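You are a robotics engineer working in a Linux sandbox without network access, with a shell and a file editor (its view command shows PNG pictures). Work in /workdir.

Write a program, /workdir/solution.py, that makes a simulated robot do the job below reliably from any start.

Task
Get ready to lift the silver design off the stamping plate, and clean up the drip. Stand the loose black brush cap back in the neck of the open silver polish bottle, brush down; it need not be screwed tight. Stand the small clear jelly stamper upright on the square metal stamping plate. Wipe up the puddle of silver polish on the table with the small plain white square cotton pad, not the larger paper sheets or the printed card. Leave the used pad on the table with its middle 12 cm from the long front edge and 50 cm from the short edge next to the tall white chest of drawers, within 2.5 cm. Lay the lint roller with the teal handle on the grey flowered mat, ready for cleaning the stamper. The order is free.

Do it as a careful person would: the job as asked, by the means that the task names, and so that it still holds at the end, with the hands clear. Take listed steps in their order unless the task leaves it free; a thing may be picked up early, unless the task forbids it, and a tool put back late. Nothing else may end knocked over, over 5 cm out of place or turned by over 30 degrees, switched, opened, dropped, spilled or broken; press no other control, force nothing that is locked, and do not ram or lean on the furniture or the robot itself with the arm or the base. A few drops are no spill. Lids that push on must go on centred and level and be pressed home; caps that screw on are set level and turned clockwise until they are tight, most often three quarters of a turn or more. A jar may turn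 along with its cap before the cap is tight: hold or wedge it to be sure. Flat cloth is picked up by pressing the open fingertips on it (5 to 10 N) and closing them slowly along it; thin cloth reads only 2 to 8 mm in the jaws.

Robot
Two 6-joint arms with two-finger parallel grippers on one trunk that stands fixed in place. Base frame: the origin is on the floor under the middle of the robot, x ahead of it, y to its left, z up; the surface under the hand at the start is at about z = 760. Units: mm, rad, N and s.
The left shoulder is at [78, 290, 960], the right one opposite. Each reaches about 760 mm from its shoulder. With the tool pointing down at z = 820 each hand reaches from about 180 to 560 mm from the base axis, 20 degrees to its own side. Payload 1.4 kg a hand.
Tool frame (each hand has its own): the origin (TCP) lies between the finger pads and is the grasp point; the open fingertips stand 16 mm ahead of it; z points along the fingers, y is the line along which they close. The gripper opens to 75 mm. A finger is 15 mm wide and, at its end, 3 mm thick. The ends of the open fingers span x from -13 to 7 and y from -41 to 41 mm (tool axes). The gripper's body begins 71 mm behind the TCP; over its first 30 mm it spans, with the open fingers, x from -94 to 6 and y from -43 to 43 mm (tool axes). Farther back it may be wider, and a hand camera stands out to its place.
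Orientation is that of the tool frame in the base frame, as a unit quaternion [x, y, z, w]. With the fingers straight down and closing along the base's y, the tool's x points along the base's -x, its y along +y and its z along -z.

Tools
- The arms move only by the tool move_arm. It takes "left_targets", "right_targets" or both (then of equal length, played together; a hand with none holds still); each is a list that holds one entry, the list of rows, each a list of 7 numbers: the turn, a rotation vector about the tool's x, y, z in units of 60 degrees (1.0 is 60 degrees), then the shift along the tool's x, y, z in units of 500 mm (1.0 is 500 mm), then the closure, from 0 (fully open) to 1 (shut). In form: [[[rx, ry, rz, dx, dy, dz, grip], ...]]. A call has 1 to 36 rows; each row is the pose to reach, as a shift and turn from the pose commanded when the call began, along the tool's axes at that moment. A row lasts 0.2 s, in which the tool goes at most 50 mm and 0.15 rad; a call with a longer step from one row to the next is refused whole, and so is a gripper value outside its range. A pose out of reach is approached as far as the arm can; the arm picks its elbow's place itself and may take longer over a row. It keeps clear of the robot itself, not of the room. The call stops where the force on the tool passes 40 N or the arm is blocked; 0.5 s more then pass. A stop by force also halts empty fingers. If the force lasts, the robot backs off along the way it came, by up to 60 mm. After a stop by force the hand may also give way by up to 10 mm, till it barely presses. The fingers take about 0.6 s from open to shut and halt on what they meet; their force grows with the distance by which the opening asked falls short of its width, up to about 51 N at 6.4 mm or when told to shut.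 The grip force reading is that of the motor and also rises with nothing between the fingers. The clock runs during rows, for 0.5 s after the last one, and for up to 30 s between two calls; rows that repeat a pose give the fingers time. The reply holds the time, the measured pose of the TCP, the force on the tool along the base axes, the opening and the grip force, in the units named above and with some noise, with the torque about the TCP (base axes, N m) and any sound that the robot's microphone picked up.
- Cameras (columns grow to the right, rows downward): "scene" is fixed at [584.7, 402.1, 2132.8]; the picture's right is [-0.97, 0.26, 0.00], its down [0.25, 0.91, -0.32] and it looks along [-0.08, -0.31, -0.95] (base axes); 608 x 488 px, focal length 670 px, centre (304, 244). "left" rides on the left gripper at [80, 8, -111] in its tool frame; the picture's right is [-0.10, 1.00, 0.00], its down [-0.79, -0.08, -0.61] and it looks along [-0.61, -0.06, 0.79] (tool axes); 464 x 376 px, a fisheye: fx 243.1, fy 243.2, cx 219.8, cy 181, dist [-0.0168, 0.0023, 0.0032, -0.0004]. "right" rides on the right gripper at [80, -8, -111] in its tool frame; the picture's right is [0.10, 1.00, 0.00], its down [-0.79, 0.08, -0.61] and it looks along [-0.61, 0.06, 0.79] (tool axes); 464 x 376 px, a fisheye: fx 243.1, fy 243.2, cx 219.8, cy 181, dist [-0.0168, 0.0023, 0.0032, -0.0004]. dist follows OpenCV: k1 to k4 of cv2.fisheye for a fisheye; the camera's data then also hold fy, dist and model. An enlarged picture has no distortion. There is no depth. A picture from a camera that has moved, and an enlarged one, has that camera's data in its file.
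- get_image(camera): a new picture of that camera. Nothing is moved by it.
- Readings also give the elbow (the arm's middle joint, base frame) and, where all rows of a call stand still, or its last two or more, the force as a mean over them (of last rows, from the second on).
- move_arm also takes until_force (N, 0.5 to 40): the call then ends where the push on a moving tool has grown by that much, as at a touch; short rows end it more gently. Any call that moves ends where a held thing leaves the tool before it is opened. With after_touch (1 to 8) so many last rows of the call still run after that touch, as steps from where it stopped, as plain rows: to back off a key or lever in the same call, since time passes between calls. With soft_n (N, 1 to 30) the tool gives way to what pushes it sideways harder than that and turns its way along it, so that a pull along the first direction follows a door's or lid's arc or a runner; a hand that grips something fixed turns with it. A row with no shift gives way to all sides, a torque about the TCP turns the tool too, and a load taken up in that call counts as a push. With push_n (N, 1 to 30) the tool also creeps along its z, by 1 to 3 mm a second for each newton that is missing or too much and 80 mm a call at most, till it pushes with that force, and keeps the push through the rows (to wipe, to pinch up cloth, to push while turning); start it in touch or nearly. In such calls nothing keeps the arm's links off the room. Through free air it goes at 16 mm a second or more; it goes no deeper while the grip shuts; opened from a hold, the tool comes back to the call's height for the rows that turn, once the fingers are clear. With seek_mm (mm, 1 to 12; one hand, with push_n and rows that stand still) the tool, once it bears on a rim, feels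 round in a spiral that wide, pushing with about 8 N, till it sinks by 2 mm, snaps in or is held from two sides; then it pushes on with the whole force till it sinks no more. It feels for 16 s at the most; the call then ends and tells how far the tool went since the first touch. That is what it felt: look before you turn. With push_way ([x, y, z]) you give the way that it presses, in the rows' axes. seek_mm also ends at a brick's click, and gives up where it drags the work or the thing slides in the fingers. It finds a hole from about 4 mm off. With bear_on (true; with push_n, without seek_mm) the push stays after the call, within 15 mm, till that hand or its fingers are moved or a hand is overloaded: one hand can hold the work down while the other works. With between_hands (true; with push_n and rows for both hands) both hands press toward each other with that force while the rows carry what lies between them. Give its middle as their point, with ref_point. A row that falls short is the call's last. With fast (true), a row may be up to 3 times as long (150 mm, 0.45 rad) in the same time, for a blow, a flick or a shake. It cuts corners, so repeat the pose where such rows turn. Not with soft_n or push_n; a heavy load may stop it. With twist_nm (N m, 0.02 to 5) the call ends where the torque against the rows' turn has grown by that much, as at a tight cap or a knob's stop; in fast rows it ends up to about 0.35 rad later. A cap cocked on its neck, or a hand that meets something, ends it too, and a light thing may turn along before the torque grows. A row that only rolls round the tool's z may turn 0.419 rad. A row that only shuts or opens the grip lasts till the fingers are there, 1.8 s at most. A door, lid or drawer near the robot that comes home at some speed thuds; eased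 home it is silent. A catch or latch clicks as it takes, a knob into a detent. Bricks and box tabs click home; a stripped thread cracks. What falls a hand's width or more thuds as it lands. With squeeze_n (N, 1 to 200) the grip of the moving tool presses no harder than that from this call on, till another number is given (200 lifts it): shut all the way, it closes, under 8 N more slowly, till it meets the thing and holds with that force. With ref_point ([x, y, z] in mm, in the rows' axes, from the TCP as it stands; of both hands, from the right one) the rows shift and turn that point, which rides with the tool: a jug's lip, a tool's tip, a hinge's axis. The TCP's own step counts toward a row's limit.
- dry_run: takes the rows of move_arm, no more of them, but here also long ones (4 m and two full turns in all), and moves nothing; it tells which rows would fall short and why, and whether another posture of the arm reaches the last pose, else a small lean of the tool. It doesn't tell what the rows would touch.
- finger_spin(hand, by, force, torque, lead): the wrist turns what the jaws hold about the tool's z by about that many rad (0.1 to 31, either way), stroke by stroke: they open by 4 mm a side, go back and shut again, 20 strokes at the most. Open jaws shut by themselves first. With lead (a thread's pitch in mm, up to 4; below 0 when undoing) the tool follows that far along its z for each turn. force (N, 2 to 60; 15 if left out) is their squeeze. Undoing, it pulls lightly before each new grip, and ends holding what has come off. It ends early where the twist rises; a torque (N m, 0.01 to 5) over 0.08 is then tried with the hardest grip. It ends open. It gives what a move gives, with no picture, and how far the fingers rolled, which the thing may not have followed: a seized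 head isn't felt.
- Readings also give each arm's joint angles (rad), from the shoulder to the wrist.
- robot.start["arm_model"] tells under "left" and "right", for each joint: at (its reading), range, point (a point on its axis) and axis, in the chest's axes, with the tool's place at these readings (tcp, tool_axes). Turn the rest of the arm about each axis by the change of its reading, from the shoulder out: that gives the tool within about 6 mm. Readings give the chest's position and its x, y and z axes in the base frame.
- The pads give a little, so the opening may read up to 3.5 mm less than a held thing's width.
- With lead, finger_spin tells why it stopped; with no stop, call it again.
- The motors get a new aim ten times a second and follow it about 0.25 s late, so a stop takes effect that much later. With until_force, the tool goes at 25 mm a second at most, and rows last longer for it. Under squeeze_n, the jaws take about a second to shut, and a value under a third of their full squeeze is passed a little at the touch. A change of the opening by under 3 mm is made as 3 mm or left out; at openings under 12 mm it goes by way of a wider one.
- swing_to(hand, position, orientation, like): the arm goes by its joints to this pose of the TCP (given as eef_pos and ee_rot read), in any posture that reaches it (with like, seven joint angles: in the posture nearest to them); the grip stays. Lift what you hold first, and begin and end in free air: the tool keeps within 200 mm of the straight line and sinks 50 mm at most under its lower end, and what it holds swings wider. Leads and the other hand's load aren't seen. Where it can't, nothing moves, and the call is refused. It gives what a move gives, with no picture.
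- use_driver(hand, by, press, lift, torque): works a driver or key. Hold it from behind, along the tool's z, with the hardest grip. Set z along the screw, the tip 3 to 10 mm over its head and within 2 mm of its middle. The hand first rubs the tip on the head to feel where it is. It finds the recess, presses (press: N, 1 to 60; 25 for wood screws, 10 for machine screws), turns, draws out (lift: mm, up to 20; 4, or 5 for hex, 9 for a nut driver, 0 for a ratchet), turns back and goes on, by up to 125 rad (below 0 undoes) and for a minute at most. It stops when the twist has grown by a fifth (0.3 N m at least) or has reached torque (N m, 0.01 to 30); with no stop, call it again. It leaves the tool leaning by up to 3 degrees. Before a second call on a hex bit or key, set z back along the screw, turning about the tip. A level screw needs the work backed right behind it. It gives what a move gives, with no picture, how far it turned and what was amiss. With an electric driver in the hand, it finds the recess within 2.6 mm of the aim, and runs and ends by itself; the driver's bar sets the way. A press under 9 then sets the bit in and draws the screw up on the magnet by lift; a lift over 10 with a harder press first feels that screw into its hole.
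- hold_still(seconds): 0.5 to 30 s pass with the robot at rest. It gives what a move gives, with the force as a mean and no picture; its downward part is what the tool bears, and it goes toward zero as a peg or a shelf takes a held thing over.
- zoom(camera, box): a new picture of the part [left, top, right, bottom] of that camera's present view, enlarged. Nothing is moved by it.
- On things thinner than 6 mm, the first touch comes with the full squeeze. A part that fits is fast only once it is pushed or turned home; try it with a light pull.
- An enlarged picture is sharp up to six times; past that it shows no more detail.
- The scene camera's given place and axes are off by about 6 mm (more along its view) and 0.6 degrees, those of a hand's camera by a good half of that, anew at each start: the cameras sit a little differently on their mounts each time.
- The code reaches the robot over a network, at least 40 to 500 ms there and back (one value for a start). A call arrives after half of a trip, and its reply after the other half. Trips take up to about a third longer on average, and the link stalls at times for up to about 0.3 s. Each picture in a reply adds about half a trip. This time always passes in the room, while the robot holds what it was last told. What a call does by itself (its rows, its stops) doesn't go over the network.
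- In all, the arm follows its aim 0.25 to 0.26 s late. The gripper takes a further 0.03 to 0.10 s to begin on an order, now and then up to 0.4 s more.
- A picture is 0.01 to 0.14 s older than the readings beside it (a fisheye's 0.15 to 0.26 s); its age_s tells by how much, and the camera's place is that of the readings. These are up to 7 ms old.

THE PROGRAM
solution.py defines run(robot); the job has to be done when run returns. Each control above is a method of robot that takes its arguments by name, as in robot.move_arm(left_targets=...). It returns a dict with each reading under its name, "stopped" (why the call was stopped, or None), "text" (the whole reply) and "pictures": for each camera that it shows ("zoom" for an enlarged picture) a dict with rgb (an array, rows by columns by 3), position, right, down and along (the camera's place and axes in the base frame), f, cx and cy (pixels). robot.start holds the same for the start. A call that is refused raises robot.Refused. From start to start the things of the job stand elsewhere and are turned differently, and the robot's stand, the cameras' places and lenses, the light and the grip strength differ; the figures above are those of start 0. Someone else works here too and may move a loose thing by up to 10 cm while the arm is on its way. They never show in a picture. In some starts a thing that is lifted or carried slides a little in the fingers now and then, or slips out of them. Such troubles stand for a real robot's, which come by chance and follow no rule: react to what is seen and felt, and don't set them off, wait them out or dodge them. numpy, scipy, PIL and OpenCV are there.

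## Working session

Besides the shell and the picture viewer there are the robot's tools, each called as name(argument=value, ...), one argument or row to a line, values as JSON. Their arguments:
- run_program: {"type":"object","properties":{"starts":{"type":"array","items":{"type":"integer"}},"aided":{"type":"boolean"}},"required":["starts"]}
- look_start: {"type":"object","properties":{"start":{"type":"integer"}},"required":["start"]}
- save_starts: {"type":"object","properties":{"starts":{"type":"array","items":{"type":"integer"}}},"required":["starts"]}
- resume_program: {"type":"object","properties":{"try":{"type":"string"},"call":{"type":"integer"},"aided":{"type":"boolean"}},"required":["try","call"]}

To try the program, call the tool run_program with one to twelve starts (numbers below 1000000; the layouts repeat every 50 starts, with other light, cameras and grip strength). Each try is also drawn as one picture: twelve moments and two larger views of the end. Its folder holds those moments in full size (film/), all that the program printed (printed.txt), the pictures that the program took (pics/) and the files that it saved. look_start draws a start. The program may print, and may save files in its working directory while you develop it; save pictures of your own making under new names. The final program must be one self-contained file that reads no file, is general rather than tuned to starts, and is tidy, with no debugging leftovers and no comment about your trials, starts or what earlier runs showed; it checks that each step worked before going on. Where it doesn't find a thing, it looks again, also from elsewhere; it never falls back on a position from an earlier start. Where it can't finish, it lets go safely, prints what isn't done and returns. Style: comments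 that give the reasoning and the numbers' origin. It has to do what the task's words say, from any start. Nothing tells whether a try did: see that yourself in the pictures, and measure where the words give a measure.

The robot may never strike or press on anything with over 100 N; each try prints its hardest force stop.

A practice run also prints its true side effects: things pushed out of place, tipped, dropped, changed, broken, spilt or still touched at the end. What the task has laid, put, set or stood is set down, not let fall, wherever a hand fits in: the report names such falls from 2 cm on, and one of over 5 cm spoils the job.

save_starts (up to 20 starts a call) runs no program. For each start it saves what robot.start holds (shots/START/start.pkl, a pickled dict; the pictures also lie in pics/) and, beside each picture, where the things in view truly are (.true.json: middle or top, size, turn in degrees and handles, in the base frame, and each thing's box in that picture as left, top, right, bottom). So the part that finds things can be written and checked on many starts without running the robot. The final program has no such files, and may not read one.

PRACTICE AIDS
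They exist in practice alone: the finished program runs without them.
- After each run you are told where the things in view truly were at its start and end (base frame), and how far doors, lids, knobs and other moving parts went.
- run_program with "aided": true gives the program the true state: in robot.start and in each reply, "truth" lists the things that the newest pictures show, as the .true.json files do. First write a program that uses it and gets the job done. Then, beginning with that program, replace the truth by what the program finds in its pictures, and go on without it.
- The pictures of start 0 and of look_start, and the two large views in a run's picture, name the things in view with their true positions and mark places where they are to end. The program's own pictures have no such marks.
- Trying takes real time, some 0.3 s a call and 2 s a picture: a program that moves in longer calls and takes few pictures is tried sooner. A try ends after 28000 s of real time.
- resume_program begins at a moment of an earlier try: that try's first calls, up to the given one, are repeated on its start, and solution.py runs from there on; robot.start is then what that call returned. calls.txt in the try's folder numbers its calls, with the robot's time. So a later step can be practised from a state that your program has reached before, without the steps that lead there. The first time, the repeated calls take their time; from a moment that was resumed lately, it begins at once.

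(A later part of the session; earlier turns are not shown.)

```bash
cd /workdir; cat src/c_arm.py src/d_plan.py
```

```text
# ---------------------------------------------------------------- arms

# Joint ranges and link lengths as robot.start["arm_model"] gives them (its third joint is fixed).
LOW = np.array([-2.583, -1.536, 0.035, -1.536, 0.035, -2.059])
HIGH = np.array([3.019, 2.059, 3.054, 1.536, 3.107, 2.059])
UPPER_ARM, FOREARM, FOREARM_BEND = 264.0, np.hypot(60, 245), np.arctan2(60, 245)
WRIST_TO_TCP = np.array([44.0, 0.0, 166.3])
OPEN = 75.0
# A finger's outline as its camera sees it, in tool axes, with y counted from the pad.
FINGER = np.array([(-29, 0, -14), (-20.5, 0, 0), (-8, 0, 15.5), (6.5, 0, 15.5), (6.5, 1.9, 15.8), (6.5, 2.3, 15.2),
                   (6.5, 4.3, 4), (6.5, 6.4, -8), (6.5, 7.8, -16)])


class Arm:
    """One arm. Poses given to it and by it are true ones, as the hand camera sees them on the mat.

    The readings differ from the truth mostly by a fixed offset of each joint. These offsets are
    fitted to all sightings so far; what is left of the last sighting is applied near to it.
    """

    # Expected sizes of: joint offsets, the shoulder's place, the links' sag.
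    PRIOR = np.array([0.04] * 6 + [8.0] * 3 + [0.015] * 2)

    def __init__(self, robot, side):
        self.robot, self.side = robot, side
        self.sign = 1.0 if side == "right" else -1.0
        self.reply = robot.start
        self.face(0.0)
        self.closure = 0.0
        self.mat = None
        self.errors = np.zeros(len(self.PRIOR))
        self.sightings = []
        self.rest = None
        self.lens = View(robot.start["pictures"][side])
        p, R = np.array(self.reply[side + "_eef_pos"]), Rotation.from_quat(self.reply[side + "_ee_rot"]).as_matrix()
        self.mount = R.T @ (self.lens.C - p), R.T @ self.lens.R

    # -- readings and kinematics

    def face(self, facing):
        self.facing, self.shoulder = facing, turn(2, facing) @ [60.0, -300.0 * self.sign, 960.0]
        self.anchor()

    def joints(self):
        return np.delete(self.reply[self.side + "_joint angles"], 2)

    def width(self):
        return self.reply[self.side + "_width"]

    def range(self, x):
        """The level distance of places from the shoulder."""
        return np.linalg.norm(x[..., :2] - self.shoulder[:2], axis=-1)

    def links(self, q):
        """Shoulder, elbow, both wrist points, and the tool's place and axes, for joint angles."""
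        R = turn(2, self.facing + self.sign * q[..., 0])
        points = [self.shoulder + R @ [20.0, 0, 0]]
        for joint, link in ((1, [0, 0, UPPER_ARM]), (2, [-60.0, 0, 245]), (3, [0, 0, 74.0])):
            R = R @ turn(1, q[..., joint])
            points.append(points[-1] + R @ link)
        R = R @ turn(0, self.sign * (q[..., 4] - np.pi / 2)) @ turn(2, self.sign * q[..., 5])
        return (*points, points[-1] + R @ WRIST_TO_TCP, R)

    def forward(self, q):
        return self.links(q)[4:]

    def inverse(self, p, R):
        """Joint angles (elbow up) for tool poses, and by how much the arm could stretch farther."""
        x, z = R[..., 0], R[..., 2]
        wrist = p - R @ WRIST_TO_TCP - self.shoulder
        azimuth = np.arctan2(wrist[..., 1], wrist[..., 0])
        out, side = heading(azimuth), heading(azimuth + np.pi / 2)
        pitch = np.arctan2((z * out).sum(-1), z[..., 2]) % (2 * np.pi)
        r = (wrist * out).sum(-1) - 20 - 74 * np.sin(pitch)
        h = wrist[..., 2] - 74 * np.cos(pitch)
        span = np.hypot(r, h)
        bend = np.arccos(np.clip((span ** 2 - UPPER_ARM ** 2 - FOREARM ** 2) / (2 * UPPER_ARM * FOREARM), -1, 1))
        lift = np.arctan2(r, h) - np.arctan2(FOREARM * np.sin(bend), UPPER_ARM + FOREARM * np.cos(bend))
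        x0 = np.cos(pitch)[..., None] * out - np.sin(pitch)[..., None] * UP
        roll = np.arctan2((x * np.cross(z, x0)).sum(-1), (x * x0).sum(-1))
        yaw = -np.arcsin(np.clip((z * side).sum(-1), -1, 1))
        elbow = bend + FOREARM_BEND
        base = (azimuth - self.facing + np.pi) % (2 * np.pi) - np.pi
        q = [self.sign * base, lift, elbow, pitch - lift - elbow, np.pi / 2 + self.sign * yaw, self.sign * roll]
        return np.stack(q, -1), UPPER_ARM + FOREARM - span

    def _offsets(self, q, errors):
        sag = np.zeros_like(q)
        forearm = np.sin(q[..., 1] + q[..., 2] - FOREARM_BEND)
        sag[..., 1] = errors[9] * (np.sin(q[..., 1]) + forearm / 2)
        sag[..., 2] = errors[10] * forearm
        return errors[:6] + sag

    def _modelled(self, q, errors):
        p, R = self.forward(q + self._offsets(q, errors))
        return p + errors[6:9], R

    def _leftover(self, q):
        if self.rest is None:
            return np.zeros(6)
        near, rest = self.rest
        return np.exp(-np.sum((q - near) ** 2, -1) / 0.25)[..., None] * rest

    def true_pose(self, q):
        p, R = self._modelled(q, self.errors)
        rest = self._leftover(q)
        return p + rest[..., :3], spin(rest[..., 3:]) @ R

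    def pose(self):
        return self.true_pose(self.joints())

    def solve(self, p, R):
        """The joint readings at which the tool truly has a pose, and the reach to spare."""
        p = p - self.errors[6:9]
        q, _ = self.inverse(p, R)
        rest = self._leftover(q - self._offsets(q, self.errors))
        q, spare = self.inverse(p - rest[..., :3], spin(-rest[..., 3:]) @ R)
        q = q - self._offsets(q, self.errors)
        bend = q[..., 2] - FOREARM_BEND  # the controller, too, must take the elbow for bent
        return q, np.minimum(spare, (UPPER_ARM + FOREARM) * bend * np.abs(bend) / 8)

    def toward(self, p, lean, roll=0.0):
        """Joint angles with the fingers leaning outward at a place, or as near to it as the arm gets."""
        out = unit((p - self.shoulder) * [1, 1, 0])
        R = leaning(np.arctan2(out[1], out[0]), lean) @ turn(2, roll)
        q, spare = self.solve(p - np.arange(0, 400, 10)[:, None] * out, R)
        return q[np.argmax(spare > 6)]

    # -- the hand camera

    def _camera(self, p, R):
        return p + R @ self.mount[0], R @ self.mount[1]

    def find_fingers(self):
        """Corrects the camera's place on the hand by the outlines of the open fingers."""
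        p, R = self.pose()
        view = self.enlarged(p + np.array([[6, 39, 15], [6, -39, 15]]) @ R.T, 14).placed(*self.mount)
        finger = polyline(FINGER, 4) + [0, self.width() / 2, 0]
        offset = np.zeros(3)
        for blur, reach, step, halvings in ((3, 12, 1, 0), (1.2, 1, 0.25, 1)):
            edges = Edges(view, blur)
            offset, score = search(lambda v: edges.score([v[:, None] + finger * [1, s, 1] for s in (1, -1)]),
                                   offset, [reach] * 3, [step] * 3, halvings)
        if score > 0.55:
            self.mount = self.mount[0] - offset, self.mount[1]
        return score > 0.55

    def camera(self):
        return self.lens.placed(*self._camera(*self.pose()))

    def picture(self):
        picture = self.robot.get_image(camera=self.side)["pictures"][self.side]
        return View(picture).placed(*self._camera(*self.pose()))

    def enlarged(self, points, margin=8):
        """An enlarged picture of the part of the view that holds the points."""
        camera = self.camera()
        uv = camera.pixels(points)
        half = max((np.ptp(uv, axis=0) / 2).max() + margin, 40)
        middle = (uv.min(0) + uv.max(0)) / 2
        box = np.concatenate([np.maximum(middle - half, 0), np.minimum(middle + half, camera.size)])
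        if (box[2:] - box[:2]).min() < 20:
            raise Trouble("the place to look at is out of the hand camera's view")
        view = View(self.robot.zoom(camera=self.side, box=box.tolist())["pictures"]["zoom"])
        return view.placed(camera.C, camera.R)

    def locate(self):
        """Finds the hand's true pose over the mat. Returns the picture, or None if it did not."""
        self.reply = self.robot.hold_still(seconds=0.5)
        picture = self.picture()
        view = self.mat.locate(picture, 12) if self.sightings else None
        view = view or self.mat.locate(picture, 36)  # 6 degrees and 20 mm at the worst
        if view is None:
            return None
        q = self.joints()
        self.sightings = [s for s in self.sightings if np.abs(s[0] - q).max() > 0.04] + [(q, view.C, view.R)]
        qs, Cs, Rs = map(np.array, zip(*self.sightings))

        def misses(errors):  # the joints' play is about 1.5 mm and 0.3 degrees
            C, R = self._camera(*self._modelled(qs, errors))
            turns = rotvec(R @ Rs.transpose(0, 2, 1))
            return np.concatenate([(C - Cs).ravel() / 1.5, turns.ravel() / 0.005, errors / self.PRIOR])

        self.errors = least_squares(misses, self.errors, x_scale=self.PRIOR, loss="soft_l1", f_scale=2).x
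        R = view.R @ self.mount[1].T
        p_model, R_model = self._modelled(q, self.errors)
        self.rest = q, np.concatenate([view.C - R @ self.mount[0] - p_model, rotvec(R @ R_model.T)])
        return view

    # -- motion

    def anchor(self):
        """Counts the aim, which the readings do not tell, from where the arm now rests."""
        self.aim = self.forward(self.joints())

    def play(self, poses, opening=None, **options):
        """Sends poses (as the readings count them), a row each."""
        if opening is not None:
            self.closure = float(np.clip(1 - opening / OPEN, 0, 1))
        for first in range(0, len(poses), 36):
            p0, R0 = self.aim
            part = poses[first:first + 36]
            rows = [[*(rotvec(R0.T @ R) / (np.pi / 3)), *(R0.T @ (p - p0) / 500), self.closure] for p, R in part]
            self.reply = self.robot.move_arm(**{self.side + "_targets": [np.array(rows).tolist()]}, **options)
            self.aim = part[-1]
            if self.reply["stopped"] or "out of reach" in self.reply["text"]:
                self.anchor()
                raise Trouble(f"the {self.side} arm was stopped: {self.reply['stopped'] or 'out of reach'}")

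    @staticmethod
    def feasible(stations):
        """The elbow stays bent, 5 mm short of full reach, where the controller is still steady.

        Shoulder and wrist make up for that, so that only reach is lost.
        """
        stations = np.asarray(stations)
        lacking = np.maximum(FOREARM_BEND + 0.28 - stations[..., 2:3], 0)
        return np.clip(stations + lacking * [0, -0.5, 1, -0.5, 0, 0], LOW + 0.005, HIGH - 0.005)

    def rows(self, stations, step):
        """Poses along straight lines in joint space, from the present aim through the stations."""
        poses, q0 = [], self.inverse(*self.aim)[0]
        for q1 in stations:
            p, R = self.forward(np.linspace(q0, q1, 21))
            longest = max(np.linalg.norm(np.diff(p, axis=0), axis=1).max() / step,
                          np.linalg.norm(rotvec(R[1:] @ R[:-1].transpose(0, 2, 1)), axis=1).max() / 0.13)
            count = max(1, int(np.ceil(20 * longest)))
            poses += zip(*self.forward(np.linspace(q0, q1, count + 1)[1:]))
            q0 = q1
        return poses

    def swing(self, stations, step=40, opening=None):
        """A move through free air that ends with a dying wiggle.

        The wiggle frees the joints of their friction's lag (up to 10 mm), so that the arm rests
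        where it is aimed.
        """
        stations, wiggle = self.feasible(stations), np.array([1, 1, -1, 1.5, 1.5, 1.5]) * 0.014
        ending = [np.clip(stations[-1] + a * wiggle, LOW, HIGH) for a in (1, -0.8, 0.6, -0.4, 0.2, 0)]
        self.play(self.rows(stations, step) + [self.forward(q) for q in ending], opening)
        self.anchor()

    def glide(self, stops, step=2.5, R=None, **options):
        """Goes through true places near by, at step mm a row, and turns to R if that is far off.

        The aim keeps the lead that it has on the tool, so the joints' friction costs nothing as long
        as they keep their direction. A turn reverses some of them, and spoils the place by 2 mm.
        """
        p, axes = self.pose()
        turning = rotvec((axes if R is None else R) @ axes.T)
        turning *= np.linalg.norm(turning) > 0.035
        path = np.vstack([p, stops])
        lengths = np.linalg.norm(np.diff(path, axis=0, prepend=path[:1]), axis=1).cumsum()
        parts = np.linspace(0, 1, int(max(lengths[-1] / step, np.linalg.norm(turning) / 0.03)) + 2)
        points = np.stack([np.interp(parts * lengths[-1], lengths, c) for c in path.T], 1)
        q, _ = self.solve(points, spin(parts[:, None] * turning) @ axes)
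        self.play(list(zip(*self.forward(self.feasible(self.inverse(*self.aim)[0] + q[1:] - q[0])))), **options)

    def approach(self, p, R):
        self.glide(p, R=R)
        self.locate()

    def nudge(self, target, point=np.zeros(3)):
        """Takes a point of the tool (in its axes) to a place near by; returns how it is seen to miss.

        Only the base, the shoulder and the wrist's pitch move, which hardly turns the tool. The
        elbow's friction would swallow 2 degrees at each change of direction.
        """
        steps = np.eye(6)[[0, 1, 3]]
        p, R = self.true_pose(self.joints() + 1e-3 * np.vstack([np.zeros(6), steps]))
        places = p + R @ point
        change = 1e-3 * np.linalg.solve((places[1:] - places[0]).T, target - places[0]) @ steps
        self.play(self.rows([self.feasible(self.inverse(*self.aim)[0] + change)], 2.5))
        self.locate()
        p, R = self.pose()
        return p + R @ point - target

    def settle(self, p, within, tries=3):
        """Nudges the hand to a place, till it is seen within so many mm of it, level and in height."""
        for _ in range(tries):
            miss = self.nudge(p)
            if np.linalg.norm(miss[:2]) < within[0] and abs(miss[2]) < within[1]:
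                return
        if np.linalg.norm(miss) > 7:
            raise Trouble(f"the {self.side} hand does not get to where it is sent")

    def rise(self, height):
        """The aim goes 8 mm farther than the tool is to, for the play of the joints as they reverse."""
        p = self.pose()[0]
        self.glide([raised(self, p, h) + 8 * UP for h in (10, height)], 6)

    def withdraw(self):
        """Goes up, as far as it can reach, and parks."""
        p, R = self.pose()
        with contextlib.suppress(Trouble):
            self.rise(50)
        with contextlib.suppress(Trouble):
            self.swing([self.solve(raised(self, p, 130), R)[0]])
        self.park()

    def jaws(self, opening, **options):
        self.play([self.aim] * 3, opening, **options)
        return self.width()

    def aside(self, x, y, azimuth):
        """Joint angles for a high place, fingers down; x ahead of the robot, y and azimuth to the arm's side."""
        p = turn(2, self.facing) @ [x, -y * self.sign, 1005.0]
        return self.inverse(p, leaning(self.facing - azimuth * self.sign, 0.0))[0]

    def park(self):
        """Goes where the arm hides nothing from the scene camera."""
        thrice(lambda: self.swing([self.aside(300, 400, 0.5), self.aside(130, 490, 1.22)]))


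# ---------------------------------------------------------------- planning

def hand_shape(arm, opening):
    """The hand as balls (x, y, z, radius) in tool axes; from its description and side views."""
    balls = []
    for z, back, thick in ((15.5, -9, 3), (9, -14, 3.5), (2, -19, 4.5), (-6, -25, 6), (-14, -30, 9.5),
                           (-23, -37, 13), (-33, -47, 17.5), (-45, -63, 23), (-57, -86, 28)):
        for x in np.linspace(6.5, back, int((6.5 - back) / 10) + 2):
            for y in (opening / 2, opening / 2 + thick):
                balls += [(x, y, z, 0), (x, -y, z, 0)]
    for x in np.linspace(-2, -89, 6):
        for y in np.linspace(-1, 1, 6):
            balls += [(x, y * max(38, opening / 2 + 21), -69, 9), (x, y * 38, -86, 9)]
    balls += [(-44, 0, -110, 34), (-44, 0, -135, 34), (-44, 0, -165, 40), (-44, 0, -200, 40), (-85, 0, -103, 16)]
    x, y, z = arm.mount[0]
    balls += [(rod, y, z - 12, 7) for rod in range(-10, 80, 10)] + [(x + 7.5, y, z - 10, 18)]
    return np.array(balls, float)


# An obstacle is a pair: a function that gives the level distance of points from it, and its top.
TABLE = (lambda points: np.zeros(points.shape[:-1]), MAT_Z)


def block(x, radius, top, half=(0, 0), ahead=0.0):
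    """An obstacle at a thing's place: a rectangle, so far ahead along its heading, with a rim."""
    R = turn(2, x[2] if len(x) > 2 else 0.0)[:2, :2]

    def distance(points):
        local = (points[..., :2] - x[:2]) @ R - [ahead, 0]
        return np.linalg.norm(np.maximum(np.abs(local) - half, 0), axis=-1) - radius

    return distance, top


def robot_stand(facing):
    """The plate that bears the robot's arms; it may jut over the table."""
    return block(np.array([0, 0, facing]), 0, 863, (122, 420), 47)


def clearance(balls, p, R, obstacles):
    """For each pose, the least gap between balls that ride with it and the obstacles."""
    points = p[:, None] + balls[:, :3] @ R.transpose(0, 2, 1)
    radii = np.broadcast_to(balls[:, 3], points.shape[:2])
    gaps = np.full(radii.shape, 40.0)
    for distance, top in obstacles:
        low = points[..., 2] - radii < top + 40
        gap = np.hypot(np.maximum(distance(points[low]), 0), np.maximum(points[low][:, 2] - top, 0)) - radii[low]
        gaps[low] = np.minimum(gaps[low], gap)
    return gaps.min(1)


def raised(arm, p, height, plumb=10.0):
    """A place over p: straight up at first, then also a little nearer, for the reach's sake."""
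    return p + height * UP - 0.25 * max(height - plumb, 0) * unit((p - arm.shoulder) * [1, 1, 0])


def stretch(arm, p, R, plumb=10.0):
    """How near poses and the way down to them are to the arm's limits; infinite beyond them."""
    cost = 0.0
    for place in (p, raised(arm, p, max(45, plumb), plumb)):
        q, spare = arm.solve(place, R)
        room = np.minimum(q - LOW, HIGH - q).min(-1)
        near = 2 * np.exp(-np.abs(spare) / 8) + np.exp(-np.abs(room) / 0.06)
        cost = cost + np.where((spare > 5) & (room > 0.02), near, np.inf)
    return cost


def crowding(arm, p, R, opening, obstacles, plumb=10.0):
    """How near the hand comes to things, at poses and on the way down; infinite where it touches."""
    balls = hand_shape(arm, opening)
    gaps = [clearance(balls, raised(arm, p, height, plumb), R, obstacles) for height in (0, 12, 28)]
    gap = np.min(gaps + [clearance(balls[balls[:, 2] < -20], p, R, [TABLE])], 0)
    return np.where(gap > 1.5, 3 * np.exp(-np.abs(gap) / 5), np.inf)


def cheapest(cost, further):
    """The least of cost + further(indices) and its index; further is slow, and never below 0."""
    order = np.argsort(cost)[:min(np.isfinite(cost).sum(), 12000)]
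    best = (np.inf, 0)
    for first in range(0, len(order), 400):
        part = order[first:first + 400]
        if cost[part[0]] > best[0]:
            break
        total = cost[part] + further(part)
        best = min(best, (total.min(), part[total.argmin()]))
    return best


def grasp_axes(axis, across, pitch, roll):
    """Tool axes for holding a rod: the fingers close across it and point pitch off its axis.

    They come from the side opposite to across, rolled about the axis; the hand's body lies over
    the end to which the axis points, its camera over the other.
    """
    inward = np.cos(roll)[:, None] * across + np.sin(roll)[:, None] * np.cross(axis, across)
    z = np.cos(pitch)[:, None] * axis + np.sin(pitch)[:, None] * inward
    x = np.cos(pitch)[:, None] * inward - np.sin(pitch)[:, None] * axis
    return np.stack([x, np.cross(z, x), z], -1)
```

```bash
cd /workdir; python t74.py 062_start189 52 95 | cut -c1-170; echo; python t74.py 062_start189 278 324 | cut -c1-170; python t75.py 062_start189:139,152,186,190,202,250
```

```text
52 30 cmd [-394.2 -508.3 -308.7] pos [629.7   5.1 851.2] F [-1.5, -0.2, -0.1] [0.46, 1.03, 0.98, 0.3, 1.51, -0.04] {} 
56 15 cmd [  9.6  -4.3 -36. ] pos [638.    0.6 816.4] F [-5.5, 2.0, 0.5] [0.46, 1.13, 0.92, 0.26, 1.51, -0.04] {} 
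60 9 cmd [  5.5  -2.1 -20.3] pos [641.5  -1.5 795.3] F [-4.9, 3.0, 0.9] [0.46, 1.19, 0.89, 0.24, 1.51, -0.04] {} 
63 4 cmd [ 3.4 -1.1 -8.4] pos [647.6  -3.4 793.3] F [-1.0, -0.7, 2.8] [0.46, 1.21, 0.88, 0.2, 1.51, -0.04] {} 
66 3 cmd [-2.2  2.  -6.4] pos [646.4  -2.8 787.1] F [-3.8, 1.1, 0.8] [0.46, 1.22, 0.89, 0.19, 1.5, -0.04] {} 
69 3 cmd [-0.8  1.5 -6.9] pos [645.8  -1.4 777.4] F [-13.7, 6.4, 2.8] [0.46, 1.24, 0.87, 0.2, 1.5, -0.04] {} 
72 2 cmd [-0.2 -0.4  3.4] pos [645.4  -1.2 777.9] F [-5.6, 3.0, -0.4] [0.46, 1.24, 0.86, 0.21, 1.5, -0.04] {} 
75 1 cmd [-0.5 -0.3  1.9] pos [645.4  -1.3 778.1] F [-2.5, 1.8, 0.2] [0.46, 1.24, 0.86, 0.21, 1.5, -0.04] {} 
78 3 cmd [0. 0. 0.] pos [645.3  -0.8 777.9] F [-2.7, 0.1, -0.2] [0.46, 1.24, 0.86, 0.21, 1.5, -0.04] {'squeeze_n': 20} 
81 6 cmd [-3.3  1.7 34. ] pos [639.4   2.6 798.4] F [10.3, -5.0, -2.7] [0.46, 1.18, 0.89, 0.26, 1.5, -0.04] {} 
82 15 cmd [-143.8 -147.3   -8.6] pos [ 493.1 -141.2  786.7] F [1.0, -1.5, -1.9] [0.84, 1.06, 1.16, 0.14, 1.79, 0.21] {} 
85 4 cmd [ 6.  -5.7  1.8] pos [ 502.  -151.2  805.7] F [-9.4, 9.0, 1.4] [0.84, 1.07, 1.08, 0.19, 1.79, 0.21] {} 
88 9 cmd [ -3.5   2.1 -20.7] pos [ 499.2 -148.4  784.9] F [-2.4, 2.7, 1.4] [0.84, 1.11, 1.08, 0.18, 1.78, 0.21] {} 
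91 4 cmd [-0.3 -0.9 -8.9] pos [ 499.8 -149.8  779.5] F [-2.5, 3.5, 2.5] [0.84, 1.12, 1.08, 0.16, 1.78, 0.21] {} 
94 3 cmd [0. 0. 0.] pos [ 499.9 -149.9  779.4] F [-3.7, 3.9, 2.2] [0.84, 1.12, 1.08, 0.16, 1.79, 0.21] {} 

278 30 cmd [-278.4  651.4 -250.3] pos [706.8 -29.4 874.8] F [-5.1, -2.6, 0.4] [0.39, 1.17, 0.76, 0.15, 1.53, 0.02] {} 
282 16 cmd [ 10.9   5.2 -36.9] pos [717.5 -23.8 839.9] F [-12.3, -5.5, 2.0] [0.39, 1.32, 0.6, 0.17, 1.53, 0.02] {} 
286 9 cmd [  4.7   2.6 -20.8] pos [723.2 -20.9 821.4] F [-8.6, -3.3, 1.8] [0.39, 1.42, 0.48, 0.19, 1.53, 0.02] {} 
289 5 cmd [  2.4   1.6 -11.6] pos [726.4 -18.5 810. ] F [7.1, 2.8, -0.2] [0.39, 1.45, 0.48, 0.14, 1.54, 0.02] {} 
292 3 cmd [-0.6  0.3 -5.8] pos [725.4 -18.3 806.5] F [5.9, 2.2, -1.0] [0.39, 1.44, 0.52, 0.1, 1.54, 0.02] {} 
295 2 cmd [-0.9  0.  -3. ] pos [726.  -18.8 803.7] F [2.0, 0.7, 1.5] [0.39, 1.46, 0.48, 0.13, 1.53, 0.02] {} 
298 3 cmd [0. 0. 0.] pos [722.3 -19.9 789.7] F [-0.4, -0.5, -0.2] [0.39, 1.48, 0.48, 0.13, 1.54, 0.02] {'squeeze_n': 20} 
301 6 cmd [-4.1 -1.8 33.8] pos [714.7 -22.9 805. ] F [1.1, 0.5, -2.9] [0.39, 1.38, 0.61, 0.12, 1.54, 0.02] {} 
302 11 cmd [-58.3 -70.7 -13.6] pos [656.4 -92.1 798.2] F [-0.8, 0.1, -0.9] [0.44, 1.05, 1.28, -0.13, 2.03, 0.3] {} 
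307 3 cmd [ 5.4 -2.5  3.6] pos [662.4 -93.  805.8] F [3.4, 2.4, -3.8] [0.43, 1.05, 1.26, -0.12, 2.03, 0.3] {} 
311 4 cmd [ 0.3 -1.5 -9.6] pos [664.6 -93.7 807.1] F [-0.4, 0.1, 0.9] [0.43, 1.05, 1.26, -0.13, 2.03, 0.3] {} 
314 5 cmd [ -2.3  -0.8 -11.4] pos [664.  -93.9 799.5] F [-2.5, -1.1, 1.4] [0.43, 1.06, 1.26, -0.14, 2.03, 0.3] {} 
317 2 cmd [-1.6 -0.2 -4. ] pos [662.4 -94.7 795. ] F [1.1, 0.5, 1.3] [0.42, 1.07, 1.26, -0.14, 2.03, 0.3] {} 
320 4 cmd [-0.2  0.5 -7.7] pos [660.9 -94.1 788.3] F [-5.7, -1.9, 4.0] [0.43, 1.08, 1.26, -0.14, 2.03, 0.3] {} 
323 3 cmd [0. 0. 0.] pos [661.8 -95.3 788.3] F [-1.6, -0.4, 1.6] [0.42, 1.08, 1.26, -0.15, 2.03, 0.3] {} 
```

View /workdir/v/b.png

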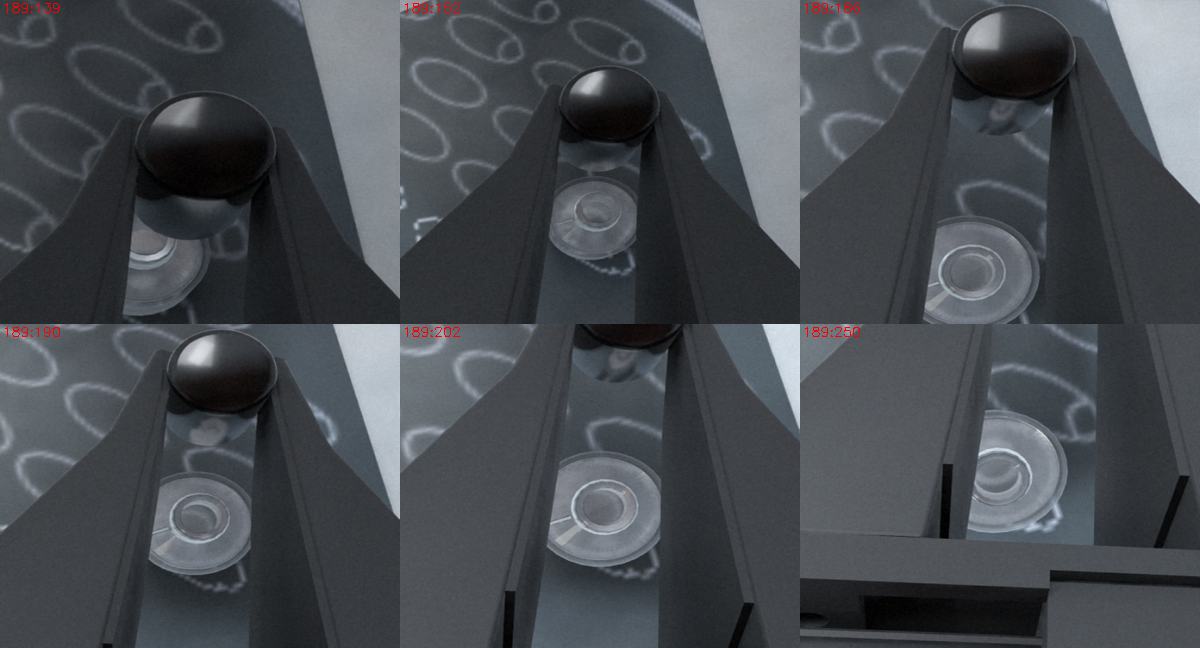

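```bash
cd /workdir; python - <<'E'
import glob,re,collections
H=collections.defaultdict(list)
for f in sorted(glob.glob('runs/0[45-6]*/log.txt')):
    cur=None
    for l in open(f):
        m=re.search(r'ERRAND the (.*?) (left|right)',l)
        if m: cur=m[1]
        m=re.search(r'travelled, height (-?\d+)',l)
        if m: H[cur].append((int(m[1]),f[5:-8]))
for k,v in H.items():
    print(k,len(v),sorted(h for h,_ in v)); print('   low',[(h,r) for h,r in v if h<13])
E
python - <<'E'
import glob,re
# cap slip fits
out=[]
for f in sorted(glob.glob('/workdir/runs/0[56]*/log.txt')):
    cur=None
    for l in open(f):
        m=re.search(r'ERRAND the (.*?) (left|right)',l)
        if m: cur=m[1]
        m=re.search(r'\[(\d+)\]    grip slip \[(.*?)\] (\S+) q (\S+)',l)
        if m and cur=='brush cap':
            s=[float(a) for a in m[2].split()]
            out.append((f[14:-8],int(m[1]),s,float(m[3]),float(m[4])))
import numpy as np
print(len(out),np.percentile([o[4] for o in out],[1,5,10,25,50,90]))
for o in out:
    if (np.linalg.norm(o[2])>2.5 or abs(o[3])>6) and '189' not in o[0]: print(o)
E
```

```text
brush cap 93 [13, 15, 18, 18, 20, 22, 23, 23, 23, 24, 24, 24, 24, 24, 25, 25, 25, 25, 26, 26, 26, 26, 26, 27, 27, 27, 27, 27, 28, 28, 29, 33, 35, 35, 36, 36, 37, 37, 37, 38, 38, 38, 39, 39, 39, 40, 40, 41, 41, 41, 43, 43, 44, 44, 44, 45, 46, 47, 47, 48, 48, 48, 49, 50, 50, 50, 51, 53, 56, 57, 57, 57, 57, 57, 59, 60, 60, 62, 63, 64, 64, 64, 64, 67, 70, 71, 72, 80, 80, 86, 95, 95, 98]
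   low []
stamper 84 [-1, 1, 1, 2, 2, 3, 5, 5, 5, 5, 5, 6, 6, 7, 7, 7, 7, 8, 8, 8, 9, 9, 9, 9, 9, 9, 9, 10, 11, 11, 11, 11, 11, 11, 12, 12, 12, 12, 12, 12, 13, 13, 13, 13, 13, 13, 13, 13, 14, 14, 14, 14, 14, 14, 14, 14, 14, 14, 15, 15, 15, 16, 16, 16, 17, 19, 20, 20, 20, 20, 21, 21, 21, 22, 23, 23, 24, 24, 28, 28, 29, 32, 35, 64]
   low [(9, '040_start5'), (9, '048_start10'), (2, '048_start13'), (12, '048_start19'), (7, '048_start4'), (5, '049_start10'), (6, '049_start13'), (2, '049_start3'), (6, '049_start8'), (12, '051_start15'), (9, '051_start16'), (5, '051_start17'), (5, '051_start18'), (5, '051_start20'), (7, '051_start21'), (9, '051_start22'), (-1, '052_start14'), (5, '052_start17'), (9, '052_start24'), (12, '052_start25'), (1, '052_start26'), (1, '052_start27'), (11, '052_start28'), (7, '052_start28'), (3, '052_start29'), (7, '053_start26'), (11, '053_start64'), (11, '053_start67'), (8, '054_start54'), (11, '054_start57'), (9, '054_start59'), (9, '055_start65'), (11, '055_start70'), (12, '061_start139'), (12, '061_start89'), (8, '062_start189'), (11, '062_start189'), (10, '062_start238'), (12, '062_start239'), (8, '062_start39')]
lint roller 84 [15, 17, 24, 24, 26, 29, 36, 37, 39, 40, 41, 41, 41, 42, 42, 43, 43, 49, 50, 50, 51, 51, 57, 62, 63, 63, 64, 64, 68, 71, 75, 76, 76, 77, 77, 77, 77, 78, 78, 78, 78, 79, 79, 79, 79, 80, 80, 82, 82, 83, 88, 88, 89, 91, 93, 94, 96, 97, 97, 97, 97, 97, 98, 98, 98, 99, 99, 99, 101, 101, 120, 123, 124, 124, 124, 126, 127, 127, 127, 128, 129, 129, 129, 130]
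   low []
open bottle 14 [7, 9, 10, 10, 12, 12, 12, 13, 13, 14, 14, 14, 16, 35]
   low [(12, '061_start139'), (12, '061_start38'), (9, '061_start39'), (7, '062_start138'), (10, '062_start188'), (10, '062_start189'), (12, '062_start39')]
capped bottle 11 [16, 19, 20, 20, 21, 21, 23, 24, 24, 31, 49]
   low []
736 [0.25 0.5  0.56 0.63 0.71 0.83]
('053_start64', 144, [-1.3, 0.0, 3.4], -0.4, 0.44)
```

```bash
cd /workdir; cat src/b_outline.py; grep -n "least_close" src/*.py | head -30
```

```text
# ---------------------------------------------------------------- outlines

class Edges:
    """The edges of a view, faint and strong alike, against which outlines are scored."""

    def __init__(self, view, blur):
        self.view = view
        shade = cv2.GaussianBlur(np.log(view.rgb.astype(np.float32) + 12), (0, 0), blur)
        gy, gx = np.gradient(shade * blur, axis=(0, 1))
        field = np.dstack([(gx * gx - gy * gy).mean(2), (2 * gx * gy).mean(2)])  # doubled angles
        energy = cv2.GaussianBlur((gx * gx + gy * gy).mean(2), (0, 0), 2 * blur)
        self.seen = seen = ndimage.minimum_filter(view.rgb.max(2), int(6 * blur)) > 0
        grain = 4 * np.percentile(energy[seen], 15) if seen.any() else 1.0
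        self.field = field * (seen / (2 * energy + grain + 1e-4))[..., None].astype(np.float32)

    def along(self, line):
        """For lines (..., points, 3): about 1 where a piece follows an edge, -1 across one."""
        uv = self.view.pixels(line).astype(np.float32)
        t = unit(uv[..., 1:, :] - uv[..., :-1, :] + np.float32(1e-6))
        middle = (uv[..., 1:, :] + uv[..., :-1, :]) / 2
        field = lookup(self.field, middle)
        return (t[..., 1] ** 2 - t[..., 0] ** 2) * field[..., 0] - 2 * t[..., 0] * t[..., 1] * field[..., 1]

    def score(self, lines):
        return np.concatenate([self.along(line) for line in lines], -1).mean(-1)

    def length(self, lines):
        """How many pixels of the lines follow edges."""
        return sum((self.along(line) * np.linalg.norm(np.diff(self.view.pixels(line), axis=-2), axis=-1)).sum(-1)
                   for line in lines)


def lookup(image, uv):
    """Values of an image at any number of places; zero outside of it."""
    flat = uv.reshape(-1, 2).astype(np.float32)
    padded = np.pad(flat, ((0, 512 - len(flat) % 512), (0, 0))).reshape(-1, 512, 2)
    values = cv2.remap(image, padded, None, cv2.INTER_LINEAR)
    return values.reshape(-1, *image.shape[2:])[:len(flat)].reshape(uv.shape[:-1] + image.shape[2:])


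def search(score, start, reach, step, halvings=0):
    """The parameters within reach of start that score best, on a grid and then on finer ones."""
    best, reach, step = (np.array(a, float) for a in (start, reach, step))
    counts = np.round(reach / step).astype(int)
    for _ in range(halvings + 1):
        tried = best + np.stack(combinations(*(np.arange(-n, n + 1) for n in counts)), -1) * step
        scores = np.concatenate([score(part) for part in np.array_split(tried, len(tried) // 3000 + 1)])
        best, step, counts = tried[scores.argmax()], step / 2, np.minimum(counts, 2)
    return best, scores.max()


def arc(centre, axis, radius, eye, first=-np.pi, last=np.pi, count=33):
    """Part of a circle round an axis; the angles count from the side that faces the eye."""
    side = unit(np.cross(axis, eye - centre) + 1e-9)
    near = np.cross(side, axis)
    angles = np.linspace(first, last, count)[:, None]
    return centre[..., None, :] + radius * (np.cos(angles) * near[..., None, :] + np.sin(angles) * side[..., None, :])


def flanks(a, b, radius, eye, count=9):
    """The two side outlines of a cylinder from a to b; radius may be a column, one for each point."""
    axis = unit(b - a)
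    away = np.cross(axis, eye - a) + 1e-9
    distance = np.linalg.norm(away, axis=-1, keepdims=True)
    side, toward = away / distance, np.minimum(np.mean(radius) / distance, 1)
    line = a[..., None, :] + np.linspace(0, 1, count)[:, None] * (b - a)[..., None, :]
    return [line + radius * (toward * np.cross(side, axis) + s * np.sqrt(1 - toward ** 2) * side)[..., None, :]
            for s in (1, -1)]


def polyline(vertices, count):
    """Lines through vertices (..., n, 3), each side cut into count pieces."""
    return np.concatenate([np.linspace(vertices[..., i, :], vertices[..., i + 1, :], count, endpoint=False, axis=-2)
                           for i in range(vertices.shape[-2] - 1)] + [vertices[..., -1:, :]], -2)


def disc(radius):
    return cv2.getStructuringElement(cv2.MORPH_ELLIPSE, (2 * int(radius) + 1,) * 2)


def broad(mask, radius):
    """The parts of a mask in which a disc of so many pixels fits."""
    return cv2.morphologyEx(np.uint8(mask), cv2.MORPH_OPEN, disc(radius)) > 0


class Plan(Edges):
    """Views from one place as one picture of a level rectangle, as if taken straight from above."""

    def __init__(self, views, centre, half, step, margin=0.0):
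        self.points, self.step, self.z = grid(centre, np.add(half, margin), step), step, centre[2]
        eye = views[0].C
        cy, cx, f = (eye - self.points[0, 0]) / step + [0.5, 0.5, 0]
        super().__init__(View(dict(rgb=mosaic(views, self.points).astype(np.uint8), position=eye, right=[0, 1, 0],
                                   down=[1, 0, 0], along=-UP, f=f, cx=cx, cy=cy)), 1.2)
        shade, skip = np.log(grey(self.view.rgb) + 12), int(4 / step)
        coarse, rim = shade[::skip, ::skip], int(margin / 4) + 1
        ground = ndimage.percentile_filter(coarse[rim:-rim, rim:-rim], 30, 31)  # of the 12 cm around
        self.relief = shade - cv2.resize(np.pad(ground, rim, "edge"), tuple(self.view.size))

    def blurred(self, image, mm):
        return cv2.GaussianBlur(np.float32(image), (0, 0), mm / self.step)

    def distance_to(self, mask):
        """A function that gives the level distance of points from a mask; large outside the plan."""
        nearness = np.maximum(100 - self.step * cv2.distanceTransform(np.uint8(~mask), cv2.DIST_L2, 5), 0)
        return lambda points: 100 - lookup(nearness, (points[..., 1::-1] - self.points[0, 0, 1::-1]) / self.step)

    def overhead(self, image, z):
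        """An image of this plan, moved so that what is z high appears straight over its place."""
        zoom = self.zoom(z)
        warp = np.column_stack([zoom * np.eye(2), (1 - zoom) * self.view.centre])
        return cv2.warpAffine(image, warp, tuple(self.view.size), flags=cv2.INTER_LINEAR | cv2.WARP_INVERSE_MAP)

    def zoom(self, z):
        return (self.view.C[2] - self.z) / (self.view.C[2] - z)

    def scan(self, lines):
        """Scores at every place for an outline that is given round the origin, at about one height."""
        z = np.concatenate(lines)[:, 2].mean()
        ends = [polyline(line[:, 1::-1], 8) * self.zoom(z) / self.step for line in lines]
        t = unit(np.concatenate([np.diff(e, axis=0) for e in ends]) + 1e-9)
        uv = np.round(np.concatenate([(e[1:] + e[:-1]) / 2 for e in ends])).astype(int)
        half, total = np.abs(uv).max(), 0
        for channel, weight in enumerate((t[:, 1] ** 2 - t[:, 0] ** 2, -2 * t[:, 0] * t[:, 1])):
            kernel = np.zeros((2 * half + 1,) * 2, np.float32)
            np.add.at(kernel, (uv[:, 1] + half, uv[:, 0] + half), weight / len(uv))
            total = total + cv2.filter2D(self.field[..., channel], -1, kernel, borderType=cv2.BORDER_CONSTANT)
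        return self.overhead(total, z)
src/e_things.py:17:    def __init__(self, name, least, least_close):
src/e_things.py:18:        self.name, self.least, self.least_close = name, least, least_close
src/e_things.py:71:    def __init__(self, name, least, least_close, rings, tiers):
src/e_things.py:72:        super().__init__(name, least, least_close)
src/e_things.py:105:    def __init__(self, least_close, arcs):
src/e_things.py:106:        super().__init__("the open bottle", None, least_close)
src/e_things.py:128:    def __init__(self, name, least, least_close, side, z):
src/e_things.py:129:        super().__init__(name, least, least_close)
src/g_errand.py:23:    if score < shape.least_close * (1 if reach > 3 else 0.75):  # a narrow search has fewer look-alikes
src/g_errand.py:143:        if quality > 0.8 * self.SHAPE.least_close:  # the fingers hide a part
src/g_errand.py:361:        if score > shape.least_close:
src/g_errand.py:363:        return score > shape.least_close
```

```bash
cd /workdir; cat > t114.py <<'E'
"lead of the aim after the rise that follows a grasp, and the shortfall at the end of the carry"
import dev,glob,re,numpy as np
from scipy.spatial.transform import Rotation as Ro
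out=[]
for f in sorted(glob.glob('runs/0[56]*/log.txt')):
    run=f[5:-8]
    try: C=dev.calls(run)
    except Exception: continue
    cur=None;marks=[]
    for l in open(f):
        m=re.search(r'ERRAND the (.*?) (left|right)',l)
        if m: cur=m[1];side=m[2];first=True
        m=re.search(r'\[(\d+)\]   travelled, height (-?\d+)',l)
        if m and first: marks.append((int(m[1]),cur,side,int(m[2])));first=False
    for n,name,side,h in marks:
        mv=[i for i in range(1,n+1) if C[i][0]=='move_arm' and side+'_targets' in C[i][1]]
        def isswing(i):
            r=np.array(C[i][1][side+'_targets'][0]);
            if len(r)<3: return False
            d=np.diff(r[-3:,3:6],axis=0);return d[0]@d[1]<0
        g=max(i for i in mv if 'squeeze_n' in C[i][1]);a=max(i for i in mv if i<g and isswing(i))
        p=np.array(C[a][2][side+'_eef_pos']);R=Ro.from_quat(C[a][2][side+'_ee_rot']).as_matrix();L=[]
        for i in mv:
            if i<=a: continue
            r=np.array(C[i][1][side+'_targets'][0][-1]);p=p+R@r[3:6]*500;R=R@Ro.from_rotvec(r[:3]*np.pi/3).as_matrix()
            if i>=g: L.append(p[2]-C[i][2][side+'_eef_pos'][2])
        out.append((name,L[0],L[1],L[-1],h))
for name in sorted({o[0] for o in out}):
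    A=np.array([o[1:] for o in out if o[0]==name]);print(name,len(A),'lead at grasp, after rise, at end: mean',A.mean(0).round(1),'sd',A.std(0).round(1))
A=np.array([o[1:] for o in out]);X=np.c_[A[:,1],np.ones(len(A))];c=np.linalg.lstsq(X,A[:,2],rcond=None)[0];print(c,(A[:,2]-X@c).std(),A[:,2].std())
for name in sorted({o[0] for o in out}):
    A=np.array([o[1:] for o in out if o[0]==name]);r=A[:,2]-A[:,1];print(name,np.percentile(r,[0,10,50,90,100]).round(1),np.percentile(A[:,1],[0,10,50,90,100]).round(1))
E
python t114.py
```

```text
brush cap 63 lead at grasp, after rise, at end: mean [-4.  10.6  4.9 38.8] sd [ 2.3  2.8  3.4 13.8]
capped bottle 11 lead at grasp, after rise, at end: mean [-1.3 15.4  4.6 24.4] sd [2.8 3.1 3.5 8.6]
lint roller 59 lead at grasp, after rise, at end: mean [-1.6  8.4  4.1 75.3] sd [ 2.1  4.4  3.6 28.6]
open bottle 13 lead at grasp, after rise, at end: mean [-3.7 14.2 12.1 12. ] sd [2.3 2.4 2.3 2.4]
stamper 60 lead at grasp, after rise, at end: mean [-1.8 15.7  9.9 13.8] sd [3.6 3.3 4.8 9.4]
[ 0.70828021 -1.9012734 ] 3.523432487211006 4.792440150624184
brush cap [-11.9 -10.2  -5.8  -1.9   0. ] [ 2.2  7.9 10.7 13.8 20.2]
capped bottle [-13.  -12.7 -11.2  -8.7  -8.4] [ 7.8 12.9 15.8 18.3 19.6]
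lint roller [-11.4  -8.3  -3.8  -1.3   3.3] [ 2.6  4.5  7.  15.4 21.6]
open bottle [-8.3 -4.3 -1.7  0.3  1.6] [10.5 11.  14.1 17.7 18.3]
stamper [-15.6 -12.   -5.2  -0.5   1.8] [ 9.6 11.9 15.2 20.  25.4]
```

```bash
cd /workdir; cat > t115.py <<'E'
import dev,sys,numpy as np,cv2
from PIL import Image
M=dev.load();np.set_printoptions(precision=2,suppress=True)
run=sys.argv[1];ns=list(map(int,sys.argv[2].split(',')))
V=[v for v in dev.views(run,M) if v.tag=='grip' and v.extra['n'] in ns];ims=[]
e=M.CapErrand.__new__(M.CapErrand)
for v in V:
    x=v.extra;view=v.placed(*x['mount']);im=cv2.resize(v.rgb,None,fx=1.2,fy=1.2);im=np.clip(im*1.8,0,255).astype(np.uint8)
    for key,col in (('taken',(0,255,0)),('grip',(255,0,0))):
        p,R=x[key];eye=x['mount'][0];lines=[(l-p)@R for l in e.outline(p+R@eye)]
        for l in lines:
            for u in view.pixels(l): cv2.circle(im,tuple(np.int32(u*1.2)),1,col,-1)
        print(x['n'],key,[ (round(float(E.score(lines)),2),[round(float(E.along(l).mean()),2) for l in lines]) for E in (M.Edges(view,max(1.2,b*view.f[0]/140)) for b in (0.6,0.2))],view.f[0])
    ims.append(im)
h=max(i.shape[0] for i in ims);Image.fromarray(np.hstack([np.pad(i,((0,h-i.shape[0]),(0,0),(0,0))) for i in ims])).save('v/b.png')
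E
python t115.py 062_start189 139,152; grep -n "^CAP\b\|^CAP =\|^STAMPER\|^ROLLER\|^NECK\|^PLATE\|^PAD\|^BOTTLE\|^CAPPED" src/e_things.py
```

```text
139 taken [(0.4, [0.23, 0.57]), (0.58, [0.48, 0.68])] 1330.4
139 grip [(0.4, [0.22, 0.57]), (0.68, [0.57, 0.79])] 1330.4
152 taken [(0.33, [0.31, 0.35]), (0.62, [0.6, 0.65])] 946.7
152 grip [(0.66, [0.17, 1.15]), (0.56, [0.11, 1.0])] 946.7
238:NECK_Z, SEATED_Z = 808.5, 834.2  # the bottle's rim, and the top of the cap in its place
242:NECK = Glass(0.33, RIM + [(5.9, 805.7, -2.2, 2.2, 24), (4.0, 797.4, 1.9, 4.4, 14), (12.1, 789.5),
244:BOTTLE = Upright("the open bottle", 0.42, 0.3, RIM + BODY, [(14, 795), (7, NECK_Z)])
245:CAPPED = Upright("the capped bottle", 0.42, 0.3, [(8.0, SEATED_Z - 0.8)] + BODY, [(14, 795), (8.2, SEATED_Z)])
246:STAMPER = Stamper("the stamper", 0.22, 0.23, [(14.9, 761.5), (16.7, 799.5), (16.6, 804.25), (13.1, 816)], [(17, 819)])
248:PLATE = Plate("the plate", 0.28, 0.18, 59.4, MAT_Z + 1)
249:PAD = Square("the cotton pad", 0.6, 0.12, 55, TABLE_Z + 2)
250:CAP = LyingCap("the brush cap", 0.68, 0.25)
251:ROLLER = Roller("the lint roller", 0.55, 0.25)
```

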